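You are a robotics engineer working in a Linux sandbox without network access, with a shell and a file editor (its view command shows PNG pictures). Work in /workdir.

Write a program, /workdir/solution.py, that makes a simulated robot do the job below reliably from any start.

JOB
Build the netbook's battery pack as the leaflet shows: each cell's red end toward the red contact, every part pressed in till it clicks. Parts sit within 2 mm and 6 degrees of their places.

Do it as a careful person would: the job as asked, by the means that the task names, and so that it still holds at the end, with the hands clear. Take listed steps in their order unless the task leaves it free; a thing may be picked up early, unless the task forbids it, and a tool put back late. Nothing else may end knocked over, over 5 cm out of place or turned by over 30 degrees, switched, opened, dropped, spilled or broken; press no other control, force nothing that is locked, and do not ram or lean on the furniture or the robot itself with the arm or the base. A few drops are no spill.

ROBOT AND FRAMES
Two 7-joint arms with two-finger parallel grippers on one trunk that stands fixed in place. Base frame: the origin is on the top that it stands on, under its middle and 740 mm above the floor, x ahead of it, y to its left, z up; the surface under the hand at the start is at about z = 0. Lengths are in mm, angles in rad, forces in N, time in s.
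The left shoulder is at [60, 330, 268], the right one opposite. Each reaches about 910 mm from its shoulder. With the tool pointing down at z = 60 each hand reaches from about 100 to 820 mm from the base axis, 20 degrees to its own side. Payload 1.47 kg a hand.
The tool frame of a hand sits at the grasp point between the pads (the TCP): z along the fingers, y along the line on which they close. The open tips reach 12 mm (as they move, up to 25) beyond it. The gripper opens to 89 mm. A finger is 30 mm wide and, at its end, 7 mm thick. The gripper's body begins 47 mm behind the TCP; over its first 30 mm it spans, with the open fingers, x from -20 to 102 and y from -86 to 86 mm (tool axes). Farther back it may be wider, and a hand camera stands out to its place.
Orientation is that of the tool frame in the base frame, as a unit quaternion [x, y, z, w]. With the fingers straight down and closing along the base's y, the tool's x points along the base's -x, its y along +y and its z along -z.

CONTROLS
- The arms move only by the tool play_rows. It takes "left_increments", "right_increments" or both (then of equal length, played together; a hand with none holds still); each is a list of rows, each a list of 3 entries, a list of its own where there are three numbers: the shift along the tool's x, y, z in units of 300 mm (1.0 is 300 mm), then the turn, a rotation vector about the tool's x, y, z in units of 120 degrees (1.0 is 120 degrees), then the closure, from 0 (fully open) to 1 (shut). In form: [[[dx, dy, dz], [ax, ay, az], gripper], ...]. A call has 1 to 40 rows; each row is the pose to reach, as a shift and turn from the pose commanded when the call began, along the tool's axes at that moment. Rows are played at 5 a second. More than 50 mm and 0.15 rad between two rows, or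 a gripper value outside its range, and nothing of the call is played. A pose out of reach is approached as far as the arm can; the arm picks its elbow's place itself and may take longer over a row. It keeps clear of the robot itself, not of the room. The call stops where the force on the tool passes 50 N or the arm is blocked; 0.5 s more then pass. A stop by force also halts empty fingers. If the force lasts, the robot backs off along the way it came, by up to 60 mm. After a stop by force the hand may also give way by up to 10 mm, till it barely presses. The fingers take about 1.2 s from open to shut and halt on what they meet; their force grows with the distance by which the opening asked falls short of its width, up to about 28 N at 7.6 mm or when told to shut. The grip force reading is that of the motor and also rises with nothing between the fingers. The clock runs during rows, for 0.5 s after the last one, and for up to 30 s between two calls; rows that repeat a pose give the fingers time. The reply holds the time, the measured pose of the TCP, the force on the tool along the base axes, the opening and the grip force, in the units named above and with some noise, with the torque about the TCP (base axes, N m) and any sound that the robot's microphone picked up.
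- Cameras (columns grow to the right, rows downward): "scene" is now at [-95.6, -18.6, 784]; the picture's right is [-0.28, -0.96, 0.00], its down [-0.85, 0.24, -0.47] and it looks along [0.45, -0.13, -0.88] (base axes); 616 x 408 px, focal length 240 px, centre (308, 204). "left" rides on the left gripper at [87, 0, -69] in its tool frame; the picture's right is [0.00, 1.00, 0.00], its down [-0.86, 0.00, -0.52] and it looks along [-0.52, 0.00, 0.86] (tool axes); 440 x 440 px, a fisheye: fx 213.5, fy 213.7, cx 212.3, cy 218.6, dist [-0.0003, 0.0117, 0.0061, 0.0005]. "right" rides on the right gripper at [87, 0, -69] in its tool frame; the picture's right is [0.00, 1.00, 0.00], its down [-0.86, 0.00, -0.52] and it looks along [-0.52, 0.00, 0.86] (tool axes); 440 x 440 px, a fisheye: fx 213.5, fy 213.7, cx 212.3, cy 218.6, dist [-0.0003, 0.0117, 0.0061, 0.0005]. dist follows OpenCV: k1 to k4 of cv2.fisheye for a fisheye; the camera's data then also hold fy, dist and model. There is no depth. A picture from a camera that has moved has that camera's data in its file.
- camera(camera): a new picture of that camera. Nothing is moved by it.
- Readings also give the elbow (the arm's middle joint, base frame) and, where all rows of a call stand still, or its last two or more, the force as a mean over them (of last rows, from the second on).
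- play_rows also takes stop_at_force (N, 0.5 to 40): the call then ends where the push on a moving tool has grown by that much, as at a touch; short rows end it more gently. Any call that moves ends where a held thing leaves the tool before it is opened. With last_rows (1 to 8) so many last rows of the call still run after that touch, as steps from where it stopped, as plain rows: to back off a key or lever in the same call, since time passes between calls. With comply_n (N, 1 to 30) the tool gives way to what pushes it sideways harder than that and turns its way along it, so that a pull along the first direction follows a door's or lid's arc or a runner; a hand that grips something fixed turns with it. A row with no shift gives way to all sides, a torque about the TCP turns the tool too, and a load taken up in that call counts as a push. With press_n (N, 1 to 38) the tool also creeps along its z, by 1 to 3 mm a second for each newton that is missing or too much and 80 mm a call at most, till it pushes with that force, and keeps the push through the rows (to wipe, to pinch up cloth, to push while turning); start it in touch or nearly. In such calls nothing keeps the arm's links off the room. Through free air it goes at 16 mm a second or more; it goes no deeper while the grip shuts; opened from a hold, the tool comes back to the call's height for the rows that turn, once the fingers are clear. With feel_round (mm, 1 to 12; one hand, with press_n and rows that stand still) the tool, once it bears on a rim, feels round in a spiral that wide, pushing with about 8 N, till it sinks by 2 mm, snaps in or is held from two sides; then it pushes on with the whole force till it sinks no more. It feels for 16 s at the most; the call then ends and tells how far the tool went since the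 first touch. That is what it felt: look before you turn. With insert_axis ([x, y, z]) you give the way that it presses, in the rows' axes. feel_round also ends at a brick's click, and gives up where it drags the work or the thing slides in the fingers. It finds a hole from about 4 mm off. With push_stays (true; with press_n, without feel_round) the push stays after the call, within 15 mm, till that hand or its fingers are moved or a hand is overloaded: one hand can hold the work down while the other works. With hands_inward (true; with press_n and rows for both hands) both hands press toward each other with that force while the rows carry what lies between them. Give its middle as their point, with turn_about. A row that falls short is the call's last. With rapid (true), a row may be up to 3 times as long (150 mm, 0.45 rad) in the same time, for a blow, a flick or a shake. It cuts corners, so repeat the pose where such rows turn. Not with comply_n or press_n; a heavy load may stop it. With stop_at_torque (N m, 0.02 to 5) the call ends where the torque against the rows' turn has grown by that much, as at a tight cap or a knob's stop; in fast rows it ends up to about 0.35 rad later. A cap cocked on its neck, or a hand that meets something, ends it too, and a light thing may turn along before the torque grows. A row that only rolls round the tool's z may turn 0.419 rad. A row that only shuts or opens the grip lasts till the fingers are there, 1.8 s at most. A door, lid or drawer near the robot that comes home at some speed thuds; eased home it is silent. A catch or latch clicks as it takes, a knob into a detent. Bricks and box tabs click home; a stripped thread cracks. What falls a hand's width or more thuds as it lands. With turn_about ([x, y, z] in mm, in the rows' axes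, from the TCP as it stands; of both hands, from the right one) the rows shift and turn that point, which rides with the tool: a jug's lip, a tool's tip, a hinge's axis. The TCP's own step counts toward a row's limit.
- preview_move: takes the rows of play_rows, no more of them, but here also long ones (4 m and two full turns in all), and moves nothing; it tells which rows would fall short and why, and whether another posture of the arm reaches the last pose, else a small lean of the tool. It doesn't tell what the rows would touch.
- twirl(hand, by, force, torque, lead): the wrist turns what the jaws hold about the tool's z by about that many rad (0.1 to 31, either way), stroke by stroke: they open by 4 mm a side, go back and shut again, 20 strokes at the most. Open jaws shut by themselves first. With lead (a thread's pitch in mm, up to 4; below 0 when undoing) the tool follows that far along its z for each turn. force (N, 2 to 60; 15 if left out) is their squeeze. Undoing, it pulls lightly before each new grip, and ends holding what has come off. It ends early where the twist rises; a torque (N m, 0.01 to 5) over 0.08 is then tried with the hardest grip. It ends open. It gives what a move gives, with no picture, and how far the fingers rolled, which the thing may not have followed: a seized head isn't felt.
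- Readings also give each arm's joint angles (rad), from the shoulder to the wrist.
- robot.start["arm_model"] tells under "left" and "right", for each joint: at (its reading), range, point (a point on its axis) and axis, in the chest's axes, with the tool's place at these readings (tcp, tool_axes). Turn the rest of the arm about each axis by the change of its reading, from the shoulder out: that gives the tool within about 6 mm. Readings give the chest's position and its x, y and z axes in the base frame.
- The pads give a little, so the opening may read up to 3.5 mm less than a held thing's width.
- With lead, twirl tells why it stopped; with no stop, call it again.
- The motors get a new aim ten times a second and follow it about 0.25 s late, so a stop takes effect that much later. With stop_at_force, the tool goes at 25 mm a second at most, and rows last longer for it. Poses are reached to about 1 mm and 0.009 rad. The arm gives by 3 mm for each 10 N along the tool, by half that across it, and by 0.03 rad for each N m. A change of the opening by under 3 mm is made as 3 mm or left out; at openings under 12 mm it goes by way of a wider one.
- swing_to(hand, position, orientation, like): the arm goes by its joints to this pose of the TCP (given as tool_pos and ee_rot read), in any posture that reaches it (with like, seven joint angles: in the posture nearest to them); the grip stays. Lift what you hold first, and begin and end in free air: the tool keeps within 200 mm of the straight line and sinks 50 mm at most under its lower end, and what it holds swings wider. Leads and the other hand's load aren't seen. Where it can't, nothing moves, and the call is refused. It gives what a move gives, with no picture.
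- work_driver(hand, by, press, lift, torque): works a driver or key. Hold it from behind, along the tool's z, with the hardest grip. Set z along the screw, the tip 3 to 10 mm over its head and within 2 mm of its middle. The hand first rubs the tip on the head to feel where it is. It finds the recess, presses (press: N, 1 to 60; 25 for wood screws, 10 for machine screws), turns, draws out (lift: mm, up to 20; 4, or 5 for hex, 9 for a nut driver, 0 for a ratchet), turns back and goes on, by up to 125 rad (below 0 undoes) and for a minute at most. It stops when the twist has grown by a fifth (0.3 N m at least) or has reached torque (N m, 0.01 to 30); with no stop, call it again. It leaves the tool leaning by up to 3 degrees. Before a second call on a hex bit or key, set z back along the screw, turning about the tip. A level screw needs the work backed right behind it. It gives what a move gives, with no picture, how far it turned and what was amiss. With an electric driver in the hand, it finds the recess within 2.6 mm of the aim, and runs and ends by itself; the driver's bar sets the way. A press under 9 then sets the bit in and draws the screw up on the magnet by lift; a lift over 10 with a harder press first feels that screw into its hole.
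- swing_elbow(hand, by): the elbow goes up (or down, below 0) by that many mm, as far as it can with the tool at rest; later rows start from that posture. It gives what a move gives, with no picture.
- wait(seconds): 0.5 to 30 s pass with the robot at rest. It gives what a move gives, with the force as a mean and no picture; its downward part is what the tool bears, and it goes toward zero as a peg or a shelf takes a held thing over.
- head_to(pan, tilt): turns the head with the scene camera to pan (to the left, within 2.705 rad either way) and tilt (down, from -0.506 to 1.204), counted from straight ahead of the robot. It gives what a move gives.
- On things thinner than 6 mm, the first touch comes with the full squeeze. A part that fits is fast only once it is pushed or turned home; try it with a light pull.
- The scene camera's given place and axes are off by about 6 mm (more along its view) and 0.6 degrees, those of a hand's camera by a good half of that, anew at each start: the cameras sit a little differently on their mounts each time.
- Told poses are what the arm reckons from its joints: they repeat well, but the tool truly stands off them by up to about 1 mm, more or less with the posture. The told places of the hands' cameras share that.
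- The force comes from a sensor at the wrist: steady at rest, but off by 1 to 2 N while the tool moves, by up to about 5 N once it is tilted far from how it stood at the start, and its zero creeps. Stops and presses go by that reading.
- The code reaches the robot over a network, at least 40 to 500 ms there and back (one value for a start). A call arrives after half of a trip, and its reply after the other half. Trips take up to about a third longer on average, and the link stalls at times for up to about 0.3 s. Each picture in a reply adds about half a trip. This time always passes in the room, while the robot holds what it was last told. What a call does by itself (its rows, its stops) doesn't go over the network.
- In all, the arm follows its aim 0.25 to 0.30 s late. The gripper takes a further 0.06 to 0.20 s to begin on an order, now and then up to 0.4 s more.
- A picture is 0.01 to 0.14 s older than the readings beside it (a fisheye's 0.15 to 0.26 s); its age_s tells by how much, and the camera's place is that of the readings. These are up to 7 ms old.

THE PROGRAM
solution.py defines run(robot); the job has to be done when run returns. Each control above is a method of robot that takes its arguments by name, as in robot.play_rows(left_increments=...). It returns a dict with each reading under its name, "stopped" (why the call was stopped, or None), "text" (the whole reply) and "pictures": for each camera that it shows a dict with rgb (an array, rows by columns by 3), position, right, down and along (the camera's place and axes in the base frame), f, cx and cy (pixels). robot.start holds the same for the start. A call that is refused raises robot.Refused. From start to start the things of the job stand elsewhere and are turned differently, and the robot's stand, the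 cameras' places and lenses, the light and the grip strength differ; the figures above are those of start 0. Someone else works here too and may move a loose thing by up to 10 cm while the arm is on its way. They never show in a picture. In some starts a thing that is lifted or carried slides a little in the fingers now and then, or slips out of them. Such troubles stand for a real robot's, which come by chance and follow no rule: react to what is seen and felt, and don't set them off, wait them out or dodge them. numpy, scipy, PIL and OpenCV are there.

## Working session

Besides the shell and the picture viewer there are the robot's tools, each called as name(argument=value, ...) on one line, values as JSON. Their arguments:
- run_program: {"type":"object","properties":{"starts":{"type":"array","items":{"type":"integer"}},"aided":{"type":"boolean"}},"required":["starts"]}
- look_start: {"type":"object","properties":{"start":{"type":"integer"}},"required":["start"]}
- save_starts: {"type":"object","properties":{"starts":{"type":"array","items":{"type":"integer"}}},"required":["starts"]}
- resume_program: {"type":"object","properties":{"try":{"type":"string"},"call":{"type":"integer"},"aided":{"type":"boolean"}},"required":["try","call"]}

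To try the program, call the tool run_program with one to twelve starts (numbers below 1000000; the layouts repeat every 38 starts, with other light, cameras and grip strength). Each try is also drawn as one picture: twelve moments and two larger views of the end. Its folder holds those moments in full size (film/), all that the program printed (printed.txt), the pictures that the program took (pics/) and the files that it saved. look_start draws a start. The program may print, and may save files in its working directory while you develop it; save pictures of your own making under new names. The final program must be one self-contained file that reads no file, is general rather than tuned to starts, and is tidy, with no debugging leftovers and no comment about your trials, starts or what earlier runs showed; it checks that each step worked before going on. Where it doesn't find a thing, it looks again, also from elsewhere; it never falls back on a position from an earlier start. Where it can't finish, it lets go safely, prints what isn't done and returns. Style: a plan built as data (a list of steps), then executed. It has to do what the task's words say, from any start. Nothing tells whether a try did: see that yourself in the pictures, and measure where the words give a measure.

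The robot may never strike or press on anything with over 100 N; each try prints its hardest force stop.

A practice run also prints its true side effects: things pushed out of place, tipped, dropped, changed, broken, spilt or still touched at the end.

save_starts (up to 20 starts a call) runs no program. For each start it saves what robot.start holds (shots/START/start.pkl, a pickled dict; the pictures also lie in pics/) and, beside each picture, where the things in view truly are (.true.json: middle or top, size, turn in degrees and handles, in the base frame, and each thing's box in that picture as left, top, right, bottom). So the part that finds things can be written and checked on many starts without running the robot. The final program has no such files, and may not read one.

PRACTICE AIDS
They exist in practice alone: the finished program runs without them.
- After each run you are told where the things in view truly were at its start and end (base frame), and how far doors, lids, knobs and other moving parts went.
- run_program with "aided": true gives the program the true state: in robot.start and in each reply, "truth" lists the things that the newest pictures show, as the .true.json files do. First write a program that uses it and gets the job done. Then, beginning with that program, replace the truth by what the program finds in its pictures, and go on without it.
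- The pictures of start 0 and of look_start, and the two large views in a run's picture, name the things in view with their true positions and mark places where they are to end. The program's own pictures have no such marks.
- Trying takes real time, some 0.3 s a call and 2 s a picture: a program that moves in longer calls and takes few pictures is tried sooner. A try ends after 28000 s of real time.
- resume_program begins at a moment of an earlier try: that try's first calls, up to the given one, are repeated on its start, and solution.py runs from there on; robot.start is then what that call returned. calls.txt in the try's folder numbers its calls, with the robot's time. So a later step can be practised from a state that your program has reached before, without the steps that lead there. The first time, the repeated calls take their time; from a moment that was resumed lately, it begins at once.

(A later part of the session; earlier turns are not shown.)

```bash
cd /workdir; cat src/30_vision.py
```

```text
# ------------------------------------------------------------------------------------ seeing

SURE = 0.25     # how clearly a mark has to show before it is relied on
MAT = np.array([60., 95., 72.])
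COLOURS = {     # how like each colour a pixel is, from its warmth, its greenness and its lightness
    'green': lambda warm, green, light: ramp(green, 0.03, 0.1) * ramp(warm, 0.15, 0.05),
    'grey': lambda warm, green, light: ramp(np.hypot(green, warm / 2), 0.11, 0.05) * ramp(light, 50, 130),
    'white': lambda warm, green, light: ramp(np.hypot(green, warm / 3), 0.12, 0.07) * ramp(light, 60, 200),
    'light': lambda warm, green, light: np.log(light),
    'black': lambda warm, green, light: ramp(green, 0.11, 0.05) * ramp(light, 110, 45),
    'red': lambda warm, green, light: ramp(warm, 0.12, 0.3) * ramp(green, -0.04, -0.12),
    'yellow': lambda warm, green, light: ramp(warm, 0.11, 0.23) * ramp(green, 0, 0.05),
    'blue': lambda warm, green, light: ramp(warm, -0.14, -0.3) * ramp(green, -0.14, -0.09),
    'cell': lambda warm, green, light: ramp(green, 0, -0.11),
    'lacquer': lambda warm, green, light: ramp(green, 0.15, 0.2) * ramp(warm, 0.08, 0.03),
    'circuit': lambda warm, green, light: cv2.morphologyEx(
        ramp(green - 0.7 * warm, 0.155, 0.125) * ramp(green, 0.04, 0.075) * ramp(warm, 0.1, 0.05),
        cv2.MORPH_OPEN, np.ones((3, 3))),
}


@dataclass(eq=False)
class Guess:
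    """A pose known only roughly, to within `slack` (mm along, then degrees about its own axes).

    If it is the pose of something that can be seen, `shape` and `blind` are those of its kind."""
    pose: np.ndarray
    slack: tuple
    shape: dict = None
    blind: tuple = ()

    def __post_init__(self):
        self.prior = self.pose


class Shot:
    """A picture, and the place from which it was taken."""

    def __init__(self, picture, told, mount, cover):
        self.picture, self.told, self.mount, self.cover = picture, told, mount, cover
        self.wobble = Guess(np.eye(4), (0.4, 0.4, 0.4, 0.1, 0.1, 0.1))
        rgb = picture['rgb'].astype(np.float32)
        red, green, blue = rgb.transpose(2, 0, 1)
        mat = rgb[(green > 1.25 * red) & (green > 1.1 * blue) & (green > 30)]
        self.rgb = rgb * np.float32(MAT / np.median(mat, 0) if len(mat) > 1000 else 1)
        red, green, blue = cv2.GaussianBlur(self.rgb, (0, 0), 0.6).transpose(2, 0, 1)
        total = red + green + blue + 6
        self.tones = (red - blue) / total, (green - (red + blue) / 2) / total, total / 3
        self.maps = {}

    @property
    def camera(self):
        return self.told @ self.mount.pose @ self.wobble.pose

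    def likeness(self, colour):
        if colour not in self.maps:
            self.maps[colour] = COLOURS[colour](*self.tones).astype(np.float32)
        return self.maps[colour]

    def project(self, points):
        lens, local = self.picture, carry(inv(self.camera), points)
        if 'dist' in lens:
            angle = np.arctan2(norm(local[..., :2], axis=-1), local[..., 2])[..., None]
            flat = unit(local[..., :2]) * angle * np.polyval([*lens['dist'][::-1], 1], angle ** 2)
        else:
            flat = local[..., :2] / np.maximum(local[..., 2:], 1)
        return flat * (lens['f'], lens.get('fy', lens['f'])) + (lens['cx'], lens['cy'])

    def sees(self, points, cover=()):
        pixels, size = self.project(points), np.array(self.rgb.shape[1::-1])
        seen = ((pixels > 5) & (pixels < size - 6)).all(-1)
        if 'dist' in self.picture:
            seen &= norm(pixels - size / 2, axis=-1) < 0.5 * size[0]
        seen[seen] = ~crosses(points[seen], place(self.camera), np.array([*self.cover, *cover]))
        return seen

    @staticmethod
    def sample(image, pixels):
        return cv2.remap(image, pixels.astype(np.float32), None, cv2.INTER_LINEAR, borderMode=cv2.BORDER_REPLICATE)

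    def outline(self, body, colour, cover):
        """Points on the visible outline of a body's pieces of one colour, each with the direction that leads out."""
        eye, points, normals, cones = place(self.camera), [np.zeros((0, 3))], [np.zeros((0, 3))], []
        blind = [body.pose @ b for b in body.blind]
        for piece in body.shape[colour]:
            vertices = np.vstack([carry(body.pose, piece), eye])
            if blind and crosses(vertices[:-1], eye, np.array(blind)).all():
                continue
            hull = ConvexHull(vertices)
            facing = (hull.simplices == len(piece)).any(1)
            cones.append(hull.equations[facing])
            for (a, b, _), plane in zip(vertices[np.sort(hull.simplices[facing])], cones[-1]):
                count = int(min(norm(b - a) / 2, 40)) + 1
                points.append(a + np.outer((np.arange(count) + 0.5) / count, b - a))
                normals.append(np.tile(plane[:3], (count, 1)))
        points, normals = np.vstack(points), np.vstack(normals)
        beside = points + 1.5 * normals
        free = self.sees(beside, cover) & self.sees(points, [*cover, *blind])
        for cone in cones:
            free &= (beside @ cone[:, :3].T + cone[:, 3]).max(1) > 0
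        return points[free], normals[free]

    def edges(self, colour, points, normals, reach):
        """How far (mm) outward of each point the colour ends, how clear that edge is, and a pixel's size there."""
        pixels = self.project(points)
        way = self.project(points + normals) - pixels
        grain = 1 / norm(way, axis=1)
        span = int(2 * (reach / np.median(grain) + 1))
        steps = np.arange(-span - 6, span + 7) / 2
        line = pixels[:, None] + unit(way)[:, None] * steps[:, None]
        like, rgb = self.sample(self.likeness(colour), line), self.sample(self.rgb, line)
        fall = cv2.filter2D(like, -1, np.array([[1, 1, 1, 1, 1, 0, 0, 0, -1, -1, -1, -1, -1]]) / 5)[:, 6:-6]
        change = cv2.filter2D(rgb, -1, np.array([[1, 2, 2, 0, -2, -2, -1]]) / 5)[:, 6:-6]
        if colour not in ('grey', 'black'):     # a change of shade alone counts for little
            hue = unit(np.einsum('nt,ntc->nc', like, rgb))[:, None]
            change = change - 0.85 * hue * (change * hue).sum(-1, keepdims=True)
        change = norm(change, axis=-1)
        steps, rows = steps[6:-6], np.arange(len(points))
        score = np.maximum(fall, 0) * np.sqrt(change) * np.exp(-(2 * steps / span) ** 2)
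        close = abs(steps - steps[score.argmax(1), None]) <= 1.5
        peak = np.maximum(change * close - 0.7 * (change * close).max(1, keepdims=True), 0) + 1e-6 * close
        return peak @ steps / peak.sum(1) * grain, np.maximum(fall[rows, score.argmax(1)], 0), grain


def adjust(bodies, shots, cover, reaches=(5, 3, 1.5, 1, 1), lenses=()):
    """Moves the bodies and the `lenses` till the outlines lie on the edges in the pictures."""
    guesses = [*bodies, *lenses]
    slots = {guess: slice(6 * i, 6 * i + 6) for i, guess in enumerate(guesses)}
    stiffness = np.concatenate([np.r_[g.slack[:3], radians(g.slack[3:])] for g in guesses]) ** -2.
    for reach in reaches:
        matrix = np.diag(stiffness)
        pull = stiffness * np.concatenate([offset(np.eye(4), inv(g.pose) @ g.prior) for g in guesses])
        for body, colour, shot in ((b, c, s) for b in bodies for c in b.shape for s in shots):
            points, normals = shot.outline(body, colour, cover)
            if len(points) < 3:
                continue
            miss, clear, grain = shot.edges(colour, points, normals, reach)
            rates = np.zeros((len(points), len(pull)))
            for guess, at in ((body, body.pose), (shot.mount, shot.camera), (shot.wobble, shot.camera)):
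                if guess in slots:
                    way = normals @ at[:3, :3] * (1 if guess is body else -1)
                    rates[:, slots[guess]] = np.hstack([way, np.cross(carry(inv(at), points), way)])
            weights = clear ** 2 / grain ** 2 / (1 + (miss / (0.4 * reach * np.maximum(1, grain))) ** 2)
            matrix += rates.T * weights @ rates
            pull += rates.T * weights @ miss
        step = np.linalg.solve(matrix, pull)
        for guess, slot in slots.items():
            guess.pose = guess.pose @ pose(*step[slot].reshape(2, 3))


def support(body, shots, cover):
    """How well the pictures bear out a body's outline, from 0 to 1."""
    total, weight = 0., 5.
    for colour, shot in itertools.product(body.shape, shots):
        points, normals = shot.outline(body, colour, cover)
        if len(points) >= 3:
            miss, clear, grain = shot.edges(colour, points, normals, 1.5)
            total += (clear / (1 + (miss / grain) ** 2) / grain).sum()
            weight += (1 / grain).sum()
    return total / weight


def rectangles(view, size, band, turns, hollow=False):
    """For each pixel of a view, how well a rectangle fits there, and at which of the turns it fits best."""
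    half = int(norm(size) / 2 + band) + 1
    along, across = np.mgrid[-half:half + 1, -half:half + 1]
    scores = []
    for turn in radians(turns):
        depth = np.minimum(size[0] / 2 - abs(along * np.cos(turn) + across * np.sin(turn)),
                           size[1] / 2 - abs(across * np.cos(turn) - along * np.sin(turn)))
        inside, outside = (depth > 0) & (depth < band), (depth < 0) & (depth > -band)
        outside = outside + 2.5 * hollow * (depth > band + 0.5)
        scores.append(cv2.filter2D(view, -1, np.float32(inside / inside.sum() - outside / outside.sum())))
    return np.max(scores, 0), turns[np.argmax(scores, 0)]


def told_place(picture):
    return frame(picture['right'], picture['along'], picture['position'])


def find_board(picture):
    """The work board's pose, roughly, or None."""
    shot = Shot(picture, told_place(picture), Guess(np.eye(4), ()), [])
    points = dots(np.arange(-50, 800, 5), np.arange(-800, 800, 5), [BOARD_TOP]).reshape(170, 320, 3)
    view = shot.sample(shot.likeness('green'), shot.project(points))
    scores, turns = rectangles(view, 2 * BOARD.diagonal()[:2] / 5, 5, np.arange(-20, 21, 2))
    best = np.unravel_index(scores.argmax(), scores.shape)
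    return pose(points[best] * (1, 1, 0)) @ spin(Z, turns[best]) if scores[best] > 0.2 else None


def sightings(kind, colour, shot, ground, region, cover):
    """Yields (score, place, turn) for what may be a part of this kind, within a region (x0, x1, y0, y1)."""
    height, (_, width, length) = min(kind.size), np.sort(np.ptp(kind.shape[colour][0], axis=0))
    grain = 1.5 if width < 30 else 3
    xs, ys = (np.arange(low - length / 2, high + length / 2, grain) for low, high in np.reshape(region, (2, 2)))
    points = np.stack(np.meshgrid(xs, ys, 0., indexing='ij'), -1)[:, :, 0]
    points[..., 2] = ground(points) + (height / 2 if kind is CELL else height)
    coarse = points[::3, ::3]
    steep = unit(place(shot.camera) - coarse)[..., 2] > 0.55
    steep[steep] = shot.sees(coarse[steep], cover)
    if not steep.any():
        return []
    seen = steep.repeat(3, 0).repeat(3, 1)[:len(xs), :len(ys)]
    window = np.ix_(seen.any(1), seen.any(0))
    points, seen = points[window], seen[window]
    view = shot.sample(shot.likeness(colour), shot.project(points)) * np.float32(seen)
    scores, turns = rectangles(view, np.array([length, width]) / grain, 7 / grain if kind is CIRCUIT else 4.5 / grain,
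                               np.arange(0, 180, min(12, 600 / length)), hollow=kind is BLACK)
    peaks = (scores == cv2.dilate(scores, np.ones((9, 9)))) & (scores > 0.2)
    return zip(scores[peaks], points[peaks], turns[peaks])


def views_of(spot, shots):
    """The nearest few of the pictures that show a spot from above."""
    views = [shot for shot in shots if unit(place(shot.camera) - spot)[2] > 0.55 and shot.sees(spot[None])[0]]
    return sorted(views, key=lambda shot: norm(place(shot.camera) - spot))[:4]


def near(spot, boxes):
    return boxes[norm(place(boxes) - spot, axis=1) < 250]


def rests(kind, spot, turn, eye, levels):
    """The ways in which a part may rest that was seen at this spot, with these levels round it: lying, standing or leaning."""
    lying, height, ground = spin(X, 90) if kind.thin else np.eye(4), min(kind.size), levels[0]
    ways = [(lying, level + height / 2, (5, 0.3, 5, 0.7, 10, 0.7) if kind.thin else (5, 5, 0.3, 0.7, 0.7, 10))
            for level in dict.fromkeys(levels.round(1))]
    if kind.thin:
        ways.append((np.eye(4), ground + kind.size[2] / 2, (5, 5, 0.3, 0.7, 0.7, 10)))
    leans = [*spin(X, [0] if kind is CELL else [0, 35, -35]), *spin(Y, np.array([900, -900]) / kind.size[0])]
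    ways += [(lean @ lying, (ground + BOARD_TOP + height) / 2 + rise, (5, 5, 5, 0.1 if kind is CELL else 20, 20, 20))
             for rise in (0, 9) for lean in leans]
    sight = (spot - eye) / (spot[2] - eye[2])
    return [(pose(eye + sight * (z - eye[2])) @ spin(Z, turn) @ way, slack) for way, z, slack in ways]


def props(kind, spot, shots, cover):
    """Yields the ways in which a short part may be propped up near a spot: along the lump of its colour there."""
    if kind.size[0] > 100:
        return
    steps = np.arange(-54, 55, 3)
    points = spot * (1, 1, 0) + dots(steps, steps, range(1, 60, 3)).reshape(len(steps), len(steps), -1, 3)
    votes = np.zeros(points.shape[:3])
    for shot in views_of(spot, shots):
        pixels = shot.project(points).reshape(len(steps), -1, 2)
        like = shot.sample(shot.likeness(next(iter(kind.shape))), pixels).reshape(votes.shape)
        votes[like > 0.3] += like[like > 0.3] * shot.sees(points[like > 0.3], near(spot, cover))
    solid = votes > max(1.1, 0.6 * votes.max())
    labels = ndimage.label(ndimage.binary_dilation(solid), np.ones((3, 3, 3)))[0]
    if solid.sum() > 15:
        lump = points[solid & (labels == np.bincount(labels[solid]).argmax())]
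        axes = np.linalg.eigh(np.cov(lump.T))[1]
        for roll in spin(X, [0, 45, 90, 135] if kind.thin else [0]):
            yield frame(axes[:, 2], axes[:, 1], lump.mean(0)) @ roll, (8, 8, 8, 0.1 if kind is CELL else 25, 25, 25)


def berths(kind, bench):
    """The poses that a part has in the holders that are made for it."""
    if kind is CELL:
        return [(bench.board @ pose((*c[:2, 3], 26)) @ spin(Z, 90), (4, 0.5, 0.3, 0.1, 1, 1)) for c in CRADLES]
    return [(bench.board @ pose((*h[:2, 3], 24.5)) @ spin(Z, turn + 90 * (h[1, 1] > h[0, 0])), (1, 1, 0.3, 3, 1, 2))
            for h in HOLDERS if abs(2 * h.diagonal()[:2].max() - kind.size[0] - 7) < 2 for turn in (0, 180)]


def orient(kind, at, shots, cover):
    """The pose of a part, turned round if its mark says so, and how sure that is (0 to 1)."""
    mark = kind.mark
    if not mark:
        return at, 0.

    def share(way, shot, points, measure=np.mean):
        points = carry(way, points)
        seen = shot.sees(points, [*cover, *(way @ b for b in mark.screen)])
        likes = shot.sample(shot.likeness(mark.colour), shot.project(points)[None])[0]
        return measure(likes[seen]) if seen.sum() > 1 else np.nan

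    def contrast(way, shot):
        foil = 0 if mark.foil is None else share(way, shot, mark.foil, partial(np.quantile, q=0.7))
        return share(way, shot, mark.points) - foil

    shots = [shot for shot in shots if not kind.thin or abs(unit(place(shot.camera - at)) @ at[:3, 1]) > 0.3]
    ways, shares = [at, *at @ mark.flips], []
    for way in ways:
        likes = [contrast(way, shot) for shot in shots]
        shares.append(np.mean([like for like in likes if not np.isnan(like)] or 0.4))
    sure = np.ptp(np.sort(shares)[-2:])
    return ways[np.argmax(shares)] if sure > SURE * (kind is CIRCUIT) else at, sure


def sag(at, shot):
    """How far (mm) a contact's metal strip lies below the middle of its face; it is 0.25 mm nearer to the foot.

    It is 0 where this cannot be told, for want of the green mat on both sides of the contact."""
    face, steps, middles = 2.1 * np.sign(carry(inv(at), place(shot.camera))[1]), np.arange(-2, 2.01, 0.1), []
    beside = carry(at, dots(range(-18, 19), [face], (-12, 12)))
    if shot.sample(shot.likeness('green'), shot.project(beside)[None]).mean() < 0.75:
        return 0.
    for half, xs, tint in ((9.3, np.arange(-18, 18.1, 0.5), (1, -0.7, 0)),      # the mat has none of this tint
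                           (4.35, np.r_[-16.5:-14:0.5, -6:6:0.5, 14.5:17:0.5], (0, 0, 1))):
        lines = [carry(at, dots(xs, [face], side * (half + steps))).reshape(len(xs), -1, 3) for side in (1, -1)]
        fall = -np.gradient([shot.sample(shot.rgb, shot.project(line)).mean(0) @ tint for line in lines], axis=1)
        fall *= np.sign(fall.sum())
        peak = np.maximum(fall - 0.3 * fall.max(1, keepdims=True), 0) + 1e-9
        middles.append(np.subtract(*(peak @ steps / peak.sum(1))) / 2)
    return middles[0] - middles[1]


def fit(kind, start, slack, shots, bench, cover):
    """A part fitted to the pictures from a rough pose, and how well they bear it out."""
    views, cover = views_of(place(start), shots), near(place(start), cover)
    guess = kind.guess(orient(kind, start, views, cover)[0], slack)
    adjust([guess], views, cover, (6, 4, 3, 2, 1))
    thing, score = Thing(kind, orient(kind, guess.pose, views, cover)[0]), support(guess, views, cover)
    if not kind.mark:           # the rim of an empty holder looks like a contact's metal strip
        score = min(score, 2 * support(Guess(guess.pose, (), dict([*kind.shape.items()][:1])), views, cover))
    if max(slack[:3]) <= 4:     # it is in a berth, where the protection board shows little but its dark faces
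        score *= 1.8 if kind is CIRCUIT else 1
    else:                       # it should rest on something, and not be inside it
        gaps = np.array([max(clearance(thing.box[None], under, 5), min(clearance(thing.solid[None], under), 0))
                         for under in (*(bench.board @ ROOM[:2])[:, None], cover)])
        score *= 1 - 0.5 * ramp(gaps.min(), -1.5, -7.5)
        if min(slack[:3]) > 1:
            score *= 0.95 - 0.04 * np.sort(abs(gaps))[:2].sum()
    return score, thing


def find(kind, shots, bench, region, known, count=1, starts=(), seats=()):
    """The parts of a kind that the pictures show in a region, apart from the `known` things: (support, thing)."""
    cover = bench.clutter([t for t in bench.things if t not in known])
    tall = [*bench.furniture()[2:], *(t.box for t in known)]
    if kind is LID and not any(t.seated for t in known):    # the empty shell looks like the lid
        tall.append(bench.shell @ block((60, 234, 110)))
    ground = partial(bench.ground, things=[t for t in known if t.kind is not kind])
    colours = list(kind.shape)[:2 if kind in (CIRCUIT, LID) else 1]
    seen = [(*s, shot) for shot in shots for colour in colours for s in sightings(kind, colour, shot, ground, region, tall)]
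    tries = [[(start, (5, 5, 5, 0.1 if kind is CELL else 10, 10, 10))] for start in starts]
    tries += [[(seat @ pose(Z), (1.5, 1, 1.5, 0.1 if kind is CELL else 3, 2, 1))] for seat in seats]
    tries += [[b] for b in berths(kind, bench) if (np.reshape(region, (2, 2)) - b[0][:2, 3:]).prod(1).max() < 0]
    spots = []      # the clearest ones; those on top of other things count for less
    for _, spot, turn, shot in sorted(seen, key=lambda s: -s[0] / (1 + (ground(s[1]) > bench.ground(s[1])))):
        if len(spots) < 2 * count + 4 and all(norm(spot - other) > 8 for other in spots):
            spots.append(spot)
            levels = ground(spot + dots((0, 7, -7), (0, 7, -7), [0]))
            tries.append(itertools.chain(rests(kind, spot, turn, place(shot.camera), levels), props(kind, spot, shots, cover)))
    found = []
    for ways in tries:
        for number, (start, slack) in enumerate(ways):
            if number > 1 and len(distinct([f for f in found if f[0] > 0.6], known)) >= count:
                break
            found.append(fit(kind, start, slack, shots, bench, cover))
    return distinct([f for f in found if f[0] > 0.2], known)[:count]


def distinct(found, known):
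    """Those of the (support, thing) pairs that overlap neither a better one nor a known thing, the best first."""
    best = []
    for score, thing in sorted(found, key=lambda f: -f[0]):
        if all(clearance(thing.solid[None], other.solid[None]) > -3 for other in [*known, *(b[1] for b in best)]):
            best.append((score, thing))
    return best


def calibrate(shots, board):
    """Finds the cameras' places on the hands from their pictures of the fixtures; gives the board's pose."""
    mounts = list({shot.mount: 0 for shot in shots})
    guess = Guess(board, (20, 20, 0.01, 0.01, 0.01, 2), {'green': tops([BOARD])})
    adjust([guess], shots, (), (35, 25, 15, 10, 6, 4), mounts)
    guess.shape['grey'] = tops([*NEST_MIDDLE @ TRAY, *NEST, *HOLDERS])
    adjust([guess], shots, (), (6, 4, 3, 2), mounts)
    adjust([guess], shots, (), (1.5, 1, 1), mounts + [shot.wobble for shot in shots])
    return guess.pose, support(guess, shots, ())


def find_leaflet(shots, board):
    """The pose of the leaflet, which stands somewhere behind the work board."""
    guesses = [Guess(board @ pose((175, y, 0)), (10, 30, 0.01, 0.01, 0.01, 2), {'white': [corners(LEAF)]})
               for y in range(-90, 91, 30)]
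    for guess in guesses:
        adjust([guess], shots, (), (20, 12, 8, 4, 2))
    return max(guesses, key=lambda guess: support(guess, shots, ())).pose
```

```bash
cd /workdir; cat src/40_arm.py src/45_grips.py
```

```text
# -------------------------------------------------------------------------------------- arms

OPEN = 89.
PAD = 30.
LINKS = np.array([box(-56, 56, -62, 100, -113, 50), box(-48, 48, -50, 115, -48, 200),  # from the shoulder,
                  box(-45, 97, -72, 45, 190, 338), box(-65, 97, -102, 42, 248, 470),    # the arm stretched up
                  box(-65, 15, -88, 42, 460, 678), box(-140, 15, -50, 50, 585, 735)])


def tip(width):
    """How far the finger tips reach beyond the TCP at this opening."""
    return np.sqrt(55 ** 2 - (width / 2 - 9) ** 2) - 29.6


def gripper(width):
    """The gripper as boxes in the tool frame; the first four are the fingers."""
    y, z = width / 2, tip(width)
    side = [(7, 0, 6), (12.5, 6, 48), (32, 38, 62), (54, 54, 92)]
    fingers = [box(-PAD / 2, PAD / 2, s * y, s * (y + out), z - a, z - b) for out, a, b in side for s in (1, -1)]
    return np.array(fingers + [box(-38, 38, -52, 52, -150, -45), box(-58, -33, -20, 20, -123, -85),
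                               box(30, 110, -22, 22, -105, -60)])


PALM = gripper(OPEN)[8:]
PARKED = np.array([0, -0.6, 0, 2.0, 0, 1.8, 0])     # joint angles at which an arm is out of the way,
RAISED = np.array([0, -0.6, 0, 1.0, 0, 1.6, 0])     # and at which it leaves room on its own side too


class Arm:
    """One arm: its kinematics, its readings and its elementary moves."""

    def __init__(self, side, start, call):
        self.side, self.call, model = side, call, start['arm_model'][side]
        chest = frame(start['chest axes'][0], start['chest axes'][2], start['chest position'])
        self.limits, self.reference = np.array(model['range']) + (0.15, -0.15), np.array(model['at'])
        self.limits[0], self.limits[5, 0] = (-1.9, 1.9), 0.3    # clear of the pole, and with the wrist bent one way
        self.pivots, self.axes = carry(chest, np.array(model['point'])), unit(model['axis'] @ chest[:3, :3].T)
        self.twists = np.zeros((7, 4, 4))
        self.twists[:, :3, :3] = np.cross(np.eye(3), self.axes[:, None])
        self.twists[:, :3, 3] = np.cross(self.pivots, self.axes)
        self.tool = chest @ frame(model['tool_axes'][0], model['tool_axes'][2], model['tcp'])
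        self.shoulder = self.pivots[1]
        self.sign = np.sign(self.shoulder[1])
        self.sense = np.sign(self.axes[0, 2])     # the left arm is the mirror image of the right one
        self.links = inv(self.chain(np.zeros(7))[:6]) @ pose(self.shoulder) @ np.diag([1, self.sense, 1, 1]) @ LINKS
        self.load = self.held = None    # the thing in the fingers, and its pose in the tool's frame
        self.read(start)
        self.mount = Guess(inv(self.pose) @ told_place(start['pictures'][side]), (2.5, 2.5, 6, 0.35, 0.35, 0.35))
        self.asked, self.trail = self.width, []     # the opening last asked for, the postures swung from
        self.shunned = []                           # the postures that the robot would not take up

    def read(self, reply):
        self.pose = pose(reply[self.side + '_tool_pos'], Rotation.from_quat(reply[self.side + '_ee_rot']).as_rotvec())
        self.joints, self.force, self.width = (
            np.array(reply[f'{self.side}_{name}']) for name in ('joint angles', 'ft_force', 'width'))

    def chain(self, joints):
        """How each link has moved from where it is in the arm's model."""
        angle = (joints - self.reference)[..., None, None]
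        out = np.eye(4) + np.sin(angle) * self.twists + (1 - np.cos(angle)) * (self.twists @ self.twists)
        for i in range(1, 7):
            out[..., i, :, :] = out[..., i - 1, :, :] @ out[..., i, :, :]
        return out

    def tcp(self, joints):
        return self.chain(joints)[..., 6, :, :] @ self.tool

    def body(self, joints, hand):
        """The boxes of the links, followed by the boxes `hand`, which are given in the tool frame."""
        chain = self.chain(joints)
        return np.concatenate([chain[..., :6, :, :] @ self.links, chain[..., 6:, :, :] @ self.tool @ hand], -3)

    def solve(self, targets, seeds):
        """Joint angles that reach the targets, with the third joint as in the seeds; NaN where there are none."""
        joints = np.array(np.broadcast_to(seeds, np.broadcast_shapes(targets.shape[:-2] + (7,), seeds.shape)))
        free = [0, 1, 3, 4, 5]
        for _ in range(14):
            chain = self.chain(joints)
            tcp, links = chain[..., 6, :, :] @ self.tool, chain[..., free, :, :]
            axes, pivots = ((links[..., :3, :3] @ v[free, :, None])[..., 0] for v in (self.axes, self.pivots))
            levers = place(tcp)[..., None, :] - pivots - place(links)
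            rates = np.concatenate([np.cross(axes, levers) / 300, np.cross(axes, tcp[..., None, :3, 2])], -1)
            miss = np.concatenate([place(targets - tcp) / 300, (targets - tcp)[..., :3, 2]], -1)
            step = np.linalg.solve(rates @ rates.swapaxes(-1, -2) + 1e-3 * np.eye(5), rates @ miss[..., None])[..., 0]
            joints[..., free] += step / np.maximum(1, abs(step).max(-1, keepdims=True) / 0.5)
        left = inv(self.tcp(joints)) @ targets
        joints[..., 6] += np.arctan2(left[..., 1, 0], left[..., 0, 0]) * np.sign(self.axes[6] @ self.tool[:3, 2])
        joints = (joints + np.pi) % (2 * np.pi) - np.pi
        joints[(norm(miss, axis=-1) > 0.005) | ~self.allows(joints)] = np.nan
        return joints

    def allows(self, joints):
        return ((joints > self.limits[:, 0]) & (joints < self.limits[:, 1])).all(-1)

    def postures(self, targets):
        """For each target a few postures, and how awkward each of them is to take up."""
        wrist = place(targets) - 240 * targets[:, :3, 2] - self.shoulder
        seeds = np.array([[-third, 0.2, third, 1.7, fifth, 1.3, 0]
                          for third in (0, 0.6, -0.6, 1.2, -1.2) for fifth in (0, 1.4, -1.4)])
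        seeds = seeds + np.outer(self.sense * np.arctan2(wrist[:, 1], wrist[:, 0]), np.eye(7)[0])[:, None]
        joints = self.solve(targets[:, None], seeds)
        cost = (joints[..., 2] ** 2 + 0.15 * joints[..., 4] ** 2 + 2 * ramp(joints[..., 5], 0.6, 0.3)
                + 3 * ramp(abs(joints[..., 6]), 2.4, 3) + 3 * ramp(joints[..., 3], 2.65, 3)
                + 0.3 * abs(joints - self.joints).max(-1))
        return joints, np.nan_to_num(cost, nan=np.inf)

    def hand(self):
        """The gripper and what it holds, as boxes in the tool frame."""
        own = gripper(self.width)
        return np.concatenate([own, [self.held @ self.load.kind.box]]) if self.load else own

    def boxes(self):
        return self.body(self.joints, self.hand())

    def stages(self, start, end):
        """Postures up to the `end`, so near each other that the robot takes no way of its own between them."""
        share = np.linspace(0, 1, 9)[:, None]
        path = self.tcp(start + share * (end - start))
        line, up = place(path), path[:, 2, :3]
        bulge, sway = (norm(v - v[0] - share * (v[-1] - v[0]), axis=1).max() for v in (line, up))
        if bulge < 160 and line[:, 2].min() > line[[0, -1], 2].min() - 35 and (sway < 0.22 or not self.load):
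            return [end]
        return self.stages(start, (start + end) / 2) + self.stages((start + end) / 2, end)

    def swing(self, joints, target):
        self.trail.append(self.joints)
        reply = self.call('swing_to', hand=self.side, position=place(target).tolist(), like=joints.tolist(),
                          orientation=Rotation.from_matrix(target[:3, :3]).as_quat().tolist())
        if reply['stopped']:
            raise Setback(f'the {self.side} arm was stopped: {reply["stopped"]}')

    def slide(self, target, step=25., **manner):
        """Moves in a straight line; `manner` holds further arguments for play_rows."""
        by = offset(self.pose, target)
        count = int(np.clip(np.ceil(max(norm(by[:3]) / step, norm(by[3:]) / 0.1)), 1, 40))
        steps = [inv(self.pose) @ moved(self.pose, by * (k + 1) / count) for k in range(count)]
        rows = [[(place(s) / 300).tolist(), (turn_of(s) / radians(120)).tolist(),
                 float(np.clip(1 - self.asked / OPEN, 0, 1))] for s in steps]
        self.call('play_rows', **{self.side + '_increments': rows}, **manner)

    def settle(self, target):
        """Moves to a pose nearby, and corrects what is left of the way; small moves overshoot, so by halves."""
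        self.slide(target, stop_at_force=6)
        for _ in range(2):
            left = offset(self.pose, target)
            if norm(left[:2]) > 0.5 or norm(left[3:]) > 0.015:
                self.slide(moved(self.pose, left / 2), stop_at_force=6)

    def grip(self, width):
        self.asked = width
        self.slide(self.pose)

    def grasp(self):
        return Grip(inv(self.held), self.load.kind.size[abs(self.held[1, :3]).argmax()], 0)

    def release(self, gap):
        """Opens the fingers by `gap` on each side; gives the thing that they held."""
        thing, width, self.load = self.load, self.grasp().width, None
        self.grip(width + 2 * gap)
        return thing

    def withdraw(self, distance):
        self.slide(self.pose @ pose(-distance * Z), step=12)
# ------------------------------------------------------------------------------------- grips

BRUSH = 6.      # how much nearer to the leaflet than the arms the fingers may come: they may just touch it


@dataclass(eq=False)
class Grip:
    """A way to hold a part."""
    tool: np.ndarray    # the tool's pose in the part's frame
    width: float
    cost: float
    gap: float = 5.     # between each finger and the part, before they close

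    def boxes(self):
        """The room that the gripper takes up while it closes, in the part's frame."""
        return self.tool @ np.concatenate([gripper(self.width)[:2], gripper(self.width + 2 * self.gap)])


def grips(kind, closing, approach, depths, shifts, pitches=(0,)):
    """Grips that close along one axis of a part and come in along another, rated by how much of it they cover."""
    size, across = np.array(kind.size), np.cross(closing, approach)
    width, found = abs(closing) @ size, []
    pad = dots(np.arange(0.5 - PAD / 2, PAD / 2), [0], tip(width) - np.arange(1.25, 20, 0.5))
    for depth, shift, pitch, sign in itertools.product(depths, shifts, pitches, (1, -1)):
        tips = across * shift + approach * (depth - abs(approach) @ size / 2 - PAD / 2 * abs(np.sin(radians(pitch))))
        tool = frame(sign * across, approach, tips) @ spin(Y, sign * pitch) @ pose(-tip(width) * Z)
        area = (abs(carry(tool, pad)) < size / 2).all(1).sum() / 2
        if area > 14:
            found.append(Grip(tool, width, 60 / area + abs(pitch) / 40))
    return found


@cache
def seating_grips(kind):
    """The grips with which a part can be put into the shell: from above, by its faces."""
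    reach = {CIRCUIT: 24, LID: 30, CELL: 16}.get(kind, 14)
    upright = grips(kind, Y, -Z, [kind.depth], np.arange(-reach, reach + 1, 2))
    return [Grip(turn @ g.tool, g.width, g.cost + (g.tool[0, 3] / reach) ** 2 * 2) for g in upright for turn in kind.turns]


def takeovers(kind, grip):
    """The seating grips that the other hand can take while this grip holds."""
    options = seating_grips(kind)
    room = clearance(np.array([g.boxes() for g in options]), grip.boxes(), 5)
    if room.max() < 1.5:
        raise Setback(f'the {kind.name} leaves the other hand no room')
    return [Grip(g.tool, g.width, g.cost + (5 - r) / 3) for g, r in zip(options, room) if r >= 1.5]


@cache
def lifting_grips(kind):
    """The grips with which a thin part that lies can be lifted and handed over: by its ends or its edges."""
    length, thickness, _ = kind.size
    found = []
    for side in (Y, -Y):
        depths, pitches = thickness - np.array([0.3, 1.3, 2.5]), (0, 15, -15, 30, -30)
        found += grips(kind, Z, -side, depths, [s * d for s in (1, -1) for d in np.arange(18, length / 2 + 4, 3)], pitches)
        if length < OPEN - 15:
            found += grips(kind, X, -side, depths, np.arange(-15, 16, 3), pitches)
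    useful = []
    for grip in found:
        with suppress(Setback):
            useful.append(Grip(grip.tool, grip.width, 1 + grip.cost + min(g.cost for g in takeovers(kind, grip))))
    return useful


@cache
def spare_grips(kind):
    """Grips that are only good for taking a part out of an awkward place and laying it down elsewhere."""
    found, size = [], np.array(kind.size)
    for closing, approach in itertools.product((X, Y, Z), (X, -X, Y, -Y, Z, -Z) if kind.thin else (-Z,)):
        width, height, breadth = closing @ size, abs(approach) @ size, abs(np.cross(closing, approach)) @ size
        if breadth and width < OPEN - 15:
            shifts = np.linspace(-1, 1, 7) * min(breadth / 4, 25) if breadth > 20 else range(-14, 15, 2)
            depths = {min(depth, height - 0.3, 20) for depth in (height, 0.7 * height, 12 if kind is CELL else 6)}
            found += grips(kind, closing, approach, depths, shifts, range(-45, 46, 15))
    turns = kind.turns if kind is CELL else [np.eye(4)]
    return [Grip(turn @ g.tool, g.width, 7 + g.cost) for g in found for turn in turns]


def ways_to_pick(thing, bench):
    """The grips for which there is room where the thing is now, with their costs there."""
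    kind, around, ways = thing.kind, bench.boxes([thing], BRUSH), []
    options = [g for g in seating_grips(kind) + spare_grips(kind) + (lifting_grips(kind) if kind.thin else [])
               if (thing.pose @ g.tool)[2, 2] < -0.7]
    around = around[[clearance(thing.box[None], b[None], 120) < 120 or i < 2 for i, b in enumerate(around)]]
    for gap in (5, 3, 1.5):
        options = [Grip(g.tool, g.width, g.cost, gap) for g in options]
        hands = thing.pose @ np.array([g.boxes() for g in options]).reshape(len(options), -1, 4, 4)
        under, beside = clearance(hands, around[:2], 4), clearance(hands, around[2:], 4)
        flank = np.minimum(beside, clearance(hands @ np.diag([1, 1, 0.5, 1]), around[1:2], 4))
        costs = ((5 - gap) / 3 + 2 * ramp(flank, 2, 0) + 7 * np.maximum(-np.minimum(beside, under), 0)
                 + (26 - clearance(hands, FEET, 26)) / 2)      # the robot keeps its distance from its own feet
        ways += [Grip(g.tool, g.width, g.cost + cost + 2 * (1 + (thing.pose @ g.tool)[2, 2]), gap)
                 for g, cost, fits in zip(options, costs, (beside > -1) & (under > -1)) if fits]
        options = [g for g, cost in zip(options, costs) if cost > (5 - gap) / 3 + 0.6]
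        if not options:
            break
    return ways


def ways_to_push(thing, bench):
    """Yields (pose, shift, cost) for the pushes with which the shut fingers can move a part away from what hems it in."""
    around, floor = bench.boxes([thing], BRUSH), bottom(thing.box)
    heading = frame(thing.pose[:3, 2 * (abs(thing.pose[2, 0]) > 0.7)], Z, (*thing.pose[:2, 3], floor + tip(0)))
    for face, aim, skew, (yaw, stand) in itertools.product(
            heading @ spin(Z, range(0, 360, 90)), (0, 0.8, -0.8), (0, 35, -35), ((0, PAD / 2 + 2), (90, 10))):
        depth, breadth = abs(inv(face) @ thing.box)[:2, :3].sum(1)
        way = (face @ spin(Z, skew))[:3, 0]
        for rise in (1.5, 4, 10):
            start = face @ pose((-depth - stand, aim * breadth, rise)) @ spin(Z, yaw) @ frame(X, -Z)
            path = pose(np.outer(range(0, 26, 5), way))[:, None] @ start @ gripper(0)
            if floor + rise < top(thing.box) - 2 and clearance(path, around, 1).min() > 0.5:
                room = clearance(pose([20 * way]) @ thing.box, around[top(around) > floor + 2])
                yield from ((start @ turn, 25 * way, (rise - room) / 2 + abs(skew) / 35) for turn in spin(Z, [0, 180]))
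                break


def resting_pose(kind, grip):
    """The pose over the ground in which a part is best let go: a thin one flat, or else leaning so that it falls flat."""
    ways = (spin(Y, [0, 45, -45])[:, None] @ spin(X, range(0, 360, 45))).reshape(-1, 4, 4) if kind.thin else kind.turns
    height = np.full(len(ways), 9.) if kind is CELL else -bottom(ways @ kind.box)
    fall = np.maximum(-bottom(ways[:, None] @ grip.boxes()).min(1) - height - 2, 0)
    best = ((ways @ grip.tool)[:, 2, 2] + fall / 10 + kind.thin * (abs(ways[:, 2, 2]) ** 3 + abs(ways[:, 2, 0]))).argmin()
    return pose((height + fall)[best] * Z) @ ways[best]
```

```bash
cd /workdir; cat devrun.py | head -150; cat show.sh sb.sh; ls runs/047_start249 | head; 
```

```text
"dev harness: logs to log.txt, saves overlays and state for resuming"
import sys,os,time,traceback,pickle,glob; sys.path.insert(0,'/workdir')
import pack
from pack import *
from vd import overlay
NAMES={LID:'battery lid',CELL:'lithium cell',CONNECTOR:'blade connector',LINK:'link contact',RED:'red contact',BLACK:'black contact',CIRCUIT:'protection board'}
KINDS={k.name:k for k in NAMES}
class Enough(Exception): pass
N_PLAN=len(PLAN)
class G: n=0; t=0; truth={}; b=None; ov=0; f=None; step=''; chaos=None; drops=0; most=0
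def L(*a):
    if G.f is None: G.f=open('log.txt','a')
    print(f'#{G.n} {G.t:.0f}s',*a,file=G.f,flush=True)
def r(v,d=1): return np.round(np.asarray(v,float),d).tolist()
class Rec:
    def __init__(s,robot): s._r=robot; s.start=robot.start; s.Refused=robot.Refused
    def __getattr__(s,n):
        f=getattr(s._r,n)
        def g(**k):
            try: rep=f(**k)
            except s.Refused as e: L('REFUSED',n,e,r(k.get('position',0)),r(k.get('like',0),2)); raise
            G.n+=1; G.t=rep.get('time_s',G.t)
            if n=='camera' and rep.get('truth'): G.truth=rep['truth']
            ex=[l for l in rep['text'].split('\n') if 'heard' in l]
            if n=='play_rows':
                h='left' if 'left_increments' in k else 'right'; rows=k[h+'_increments']
                L(f"   rows {h[0]} n{len(rows)} d{r(np.array(rows[-1][0])*300)} a{r(np.array(rows[-1][1])*120)} feel {k.get('stop_at_force') or k.get('feel_round') and 'ROUND'} -> {r(rep[h+'_tool_pos'])} F{r(rep[h+'_ft_force'])} w{rep[h+'_width']}",(rep['stopped'] or '')[:60],*ex)
            elif n=='swing_to':
                h=k['hand']; L(f"   swing {h[0]} {r(k['position'],0)} q{r(k['like'])} dq{abs(np.array(rep[h+'_joint angles'])-k['like']).max():.2f} w{rep[h+'_width']}",rep['stopped'] or '',*ex)
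            elif ex or rep['stopped']: L('  ',n,rep['stopped'],*ex)
            if n=='swing_to' and G.chaos and G.b and not rep['stopped']:
                arm=G.b.arms[k['hand']=='right']
                if arm.load and G.drops<G.most and G.rng.random()<G.chaos.get(arm.load.kind.name,G.chaos['*']) and rep[arm.side+'_tool_pos'][2]<200:
                    G.drops+=1; d=G.rng.normal(size=3)*(6,10,0); arm.read(rep); d=(d@arm.pose[:3,:3]/300).tolist(); L('CHAOS drop',arm.load.kind.name)
                    play=s.__getattr__('play_rows'); key=arm.side+'_increments'
                    play(**{key:[[d,[0,0,0],1.]]}); play(**{key:[[[0,0,0],[0,0,0],max(0,1-(arm.width+14)/89)]]*3}); rep=play(**{key:[[[0,0,0],[0,0,0],1.]]})
            return rep
        return g
def true_of(kind,at):
    T=G.truth; T=T['things'] if isinstance(T,dict) and 'things' in T else T
    c=[t for t in T if t['name']==NAMES[kind]]
    if not c: return ''
    t=min(c,key=lambda t:norm(np.array(t['centre'])-place(at)))
    return f"err{r(place(at)-t['centre'])} true yaw{t['yaw']} tilt{t['tilt']}"
def desc(T): return f"{r(place(T))} x{r(T[:3,0],2)} z{r(T[:3,2],2)}"
_adjust=pack.adjust
def adjust(bodies,shots,cover,reaches=(5,3,1.5,1,1),lenses=()):
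    _adjust(bodies,shots,cover,reaches,lenses)
    who=sys._getframe(1).f_code.co_name
    if who not in('fit','calibrate','find_leaflet') and reaches[-1]<=1:
        b=bodies[0]; kind=[k for k in NAMES if k.shape is b.shape]
        L(f"  {who} sup",[r(support(b,[s],cover),2) for s in shots],'moved',r(offset(np.eye(4),inv(b.prior)@b.pose)*[1,1,1,57,57,57]),true_of(kind[0],b.pose) if kind else '',
          *[f"body{r(offset(x.prior,x.pose)*[1,1,1,57,57,57])}" for x in bodies[1:]],*[f"lens{r(offset(np.eye(4),x.pose)*[1,1,1,57,57,57])}" for x in lenses])
        show(who,shots,bodies,cover)
def show(who,shots,bodies,cover):
    b=bodies[0]; size=max(norm(p,axis=1).max() for ps in b.shape.values() for p in ps); ims=[]
    for s in shots:
        d=norm(place(s.camera-b.pose)); ims.append(overlay(s,bodies,cover,centre=place(b.pose),r=float(min(215*(size+25)/d,220)),size=400))
    cv2.imwrite(f'ov{G.n:04d}_{who}.jpg',np.hstack(ims)[...,::-1])
pack.adjust=adjust
_orient=pack.orient
def orient(kind,at,shots,cover):
    o=_orient(kind,at,shots,cover)
    if kind.mark and sys._getframe(1).f_code.co_name!='fit': L('  orient','kept' if o[0] is at else 'FLIPPED',r(o[1],2))
    return o
pack.orient=orient
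_find=pack.find
def find(kind,shots,bench,region,known,count=1,starts=(),seats=()):
    pickle.dump(dict(kind=kind.name,shots=[s.n for s in shots],board=bench.board,shell=bench.shell,leaflet=bench.leaflet,things=[(t.kind.name,t.pose,t.seated,t in known) for t in bench.things],
        mounts={s.n:(s.mount.pose,s.wobble.pose) for s in shots},region=region,count=count,starts=starts,seats=seats,truth=G.truth),open(f'find{G.n}_{kind.name[:3]}.pkl','wb'))
    t0=time.process_time(); f=_find(kind,shots,bench,region,known,count,starts,seats)
    for sc,t in (f if len(shots)<5 or G.n<70 or count<2 else f[-1:]): L(f'  find {kind.name} {sc:.2f}',desc(t.pose),true_of(kind,t.pose),f'{time.process_time()-t0:.0f}s')
    if len(shots)<4 and f: show('find',shots,[Guess(f[0][1].pose,(),kind.shape,kind.blind)],bench.clutter([t for t in bench.things if t not in known]))
    if not f: L('  find',kind.name,'none')
    return f
pack.find=find
_sag=pack.sag
def sag(at,shot):
    v=_sag(at,shot); L(f'  sag {v:.2f} bottom dir {np.degrees(np.arctan2(*(-np.sign(v)*at[1::-1,2]))):.0f} eye',r(carry(inv(at),place(shot.camera)),0)); return v
pack.sag=sag
_shoot=Rig.shoot
def shoot(self,arm):
    s=_shoot(self,arm); s.n=G.n
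    pickle.dump(dict(n=G.n,side=arm.side,told=s.told,cover=s.cover,mount=s.mount.pose,held=[(a.load.kind.name,a.pose@a.held) for a in self.arms if a.load]),open('shots.pkl','ab')); return s
Rig.shoot=shoot
def wrap(name):
    f=getattr(Builder,name)
    def g(self,*a,**k):
        extra=''
        if name=='close_on': extra=f'w{a[2].width} gap{a[2].gap} cost{a[2].cost:.1f} tool {desc(a[2].tool)}'
        L(name,*[x.side for x in a if isinstance(x,Arm)],extra); t0=time.process_time()
        try: return f(self,*a,**k)
        except Setback as e: L('SETBACK',name,e); raise
    setattr(Builder,name,g)
for n,f in list(vars(Builder).items()):
    if callable(f) and n not in('placings','gauge','handier','can_seat','can_pass','sits','choose','whim','ways') and not n.startswith('_'): wrap(n)
_carry=pack.advance
def advance(builder,steps,failures):
    if len(steps)<=G.left: raise Enough
    G.b=builder; L('=====',steps[0].name,f'cpu {time.process_time():.0f}')
    st=dict(n=G.n,step=N_PLAN-len(steps),board=builder.bench.board,shell=builder.bench.shell,leaflet=builder.bench.leaflet,things=[(t.kind.name,t.pose,t.seated,t.doubtful) for t in builder.bench.things],setbacks=builder.setbacks,
            mounts=[(a.mount.pose,a.mount.prior) for a in builder.arms],start=G.start,arms=[(a.pose,a.joints,a.width) for a in builder.arms],hold=[(a.load and a.load.kind.name,a.held,a.load and a.load.doubtful,a.asked) for a in builder.arms])
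    pickle.dump(st,open(f'state{G.n}.pkl','wb'))
    return _carry(builder,steps,failures)
pack.advance=advance
def main(robot,resume=None,upto=None,chaos=None,most=6):
    G.chaos,G.most,G.rng=chaos,most,np.random.default_rng(0 if resume else int(robot.start['pictures']['scene']['rgb'].sum()))
    rec=Rec(robot); G.start=robot.start
    G.left=len(PLAN)-(upto or 99)
    if resume:
        st=pickle.load(open(resume,'rb')); G.n=st['n']; G.start=rec.start=st['start']; now=robot.start; del PLAN[:st['step']]
        def find_bench(self):
            B=self.bench; B.board,B.shell,B.leaflet=st['board'],st['shell'],st['leaflet']; B.things=[Thing(KINDS[n],*p) for n,*p in st['things']]; self.setbacks=st.get('setbacks',0)
            for a,(m,p),(l,h,g,k) in zip(self.arms,st['mounts'],st['hold']):
                a.mount.pose,a.mount.prior=m,p; a.read(now); a.load=l and Thing(KINDS[l],np.eye(4),False,bool(g)); a.held,a.asked=h,k
            return True
        Builder.find_bench=find_bench
    G.start={k:v for k,v in G.start.items()}
    try: pack.run(rec)
    except Enough: pass
    except Exception: traceback.print_exc(); L(traceback.format_exc())
    L('end',f'cpu {time.process_time():.0f}')
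#!/bin/bash
# show.sh run from to [grep -v pattern]
awk -v a=$2 -v b=$3 '{n=substr($1,2)+0; if(n>=a&&n<=b) print}' /workdir/runs/$1/log.txt | grep -vE "${4:-^$}" | cut -c1-${W:-170}
#!/bin/bash
# sb.sh run regex before after : context of the first matching setback
n=$(grep -E "SETBACK.*$2" runs/$1/log.txt | sed -n "${N:-1}p" | cut -d' ' -f1 | tr -d '#'); ./show.sh $1 $((n-$3)) $((n+$4)) "${5:-^$}" | sed -E 's/ lens\[.*//; s/; the commanded.*//'
calls.txt
film
film.png
find1002_cel.pkl
find1002_lid.pkl
find1008_cel.pkl
find1011_cel.pkl
find1014_cel.pkl
find1041_cel.pkl
find1041_lid.pkl
```

```bash
cd /workdir; grep -n -i "blocked" runs/047_start238/log.txt | cut -c1-400; grep -n -i "force" runs/047_start224/log.txt | grep -i "50 N\|passed" | cut -c1-400 | head
```

```text
380:#362 677s    swing l [84.0, 330.0, 714.0] q[0.0, -1.2, 0.0, 1.5, 0.0, 1.8, 0.0] dq0.77 w50.4 stopped (left hand): the arm was blocked (forearm on something outside); the commanded pose is now the measured one
381:#362 677s SETBACK insert the left arm was stopped: stopped (left hand): the arm was blocked (forearm on something outside); the commanded pose is now the measured one
709:#668 1228s    rows r n1 d[0.0, -0.0, -0.0] a[-0.0, -0.0, -0.0] feel None -> [168.2, -306.2, 38.2] F[0.3, -0.7, 1.8] w37.4 stopped in row 1 (right hand): the force on the tool passed 
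```

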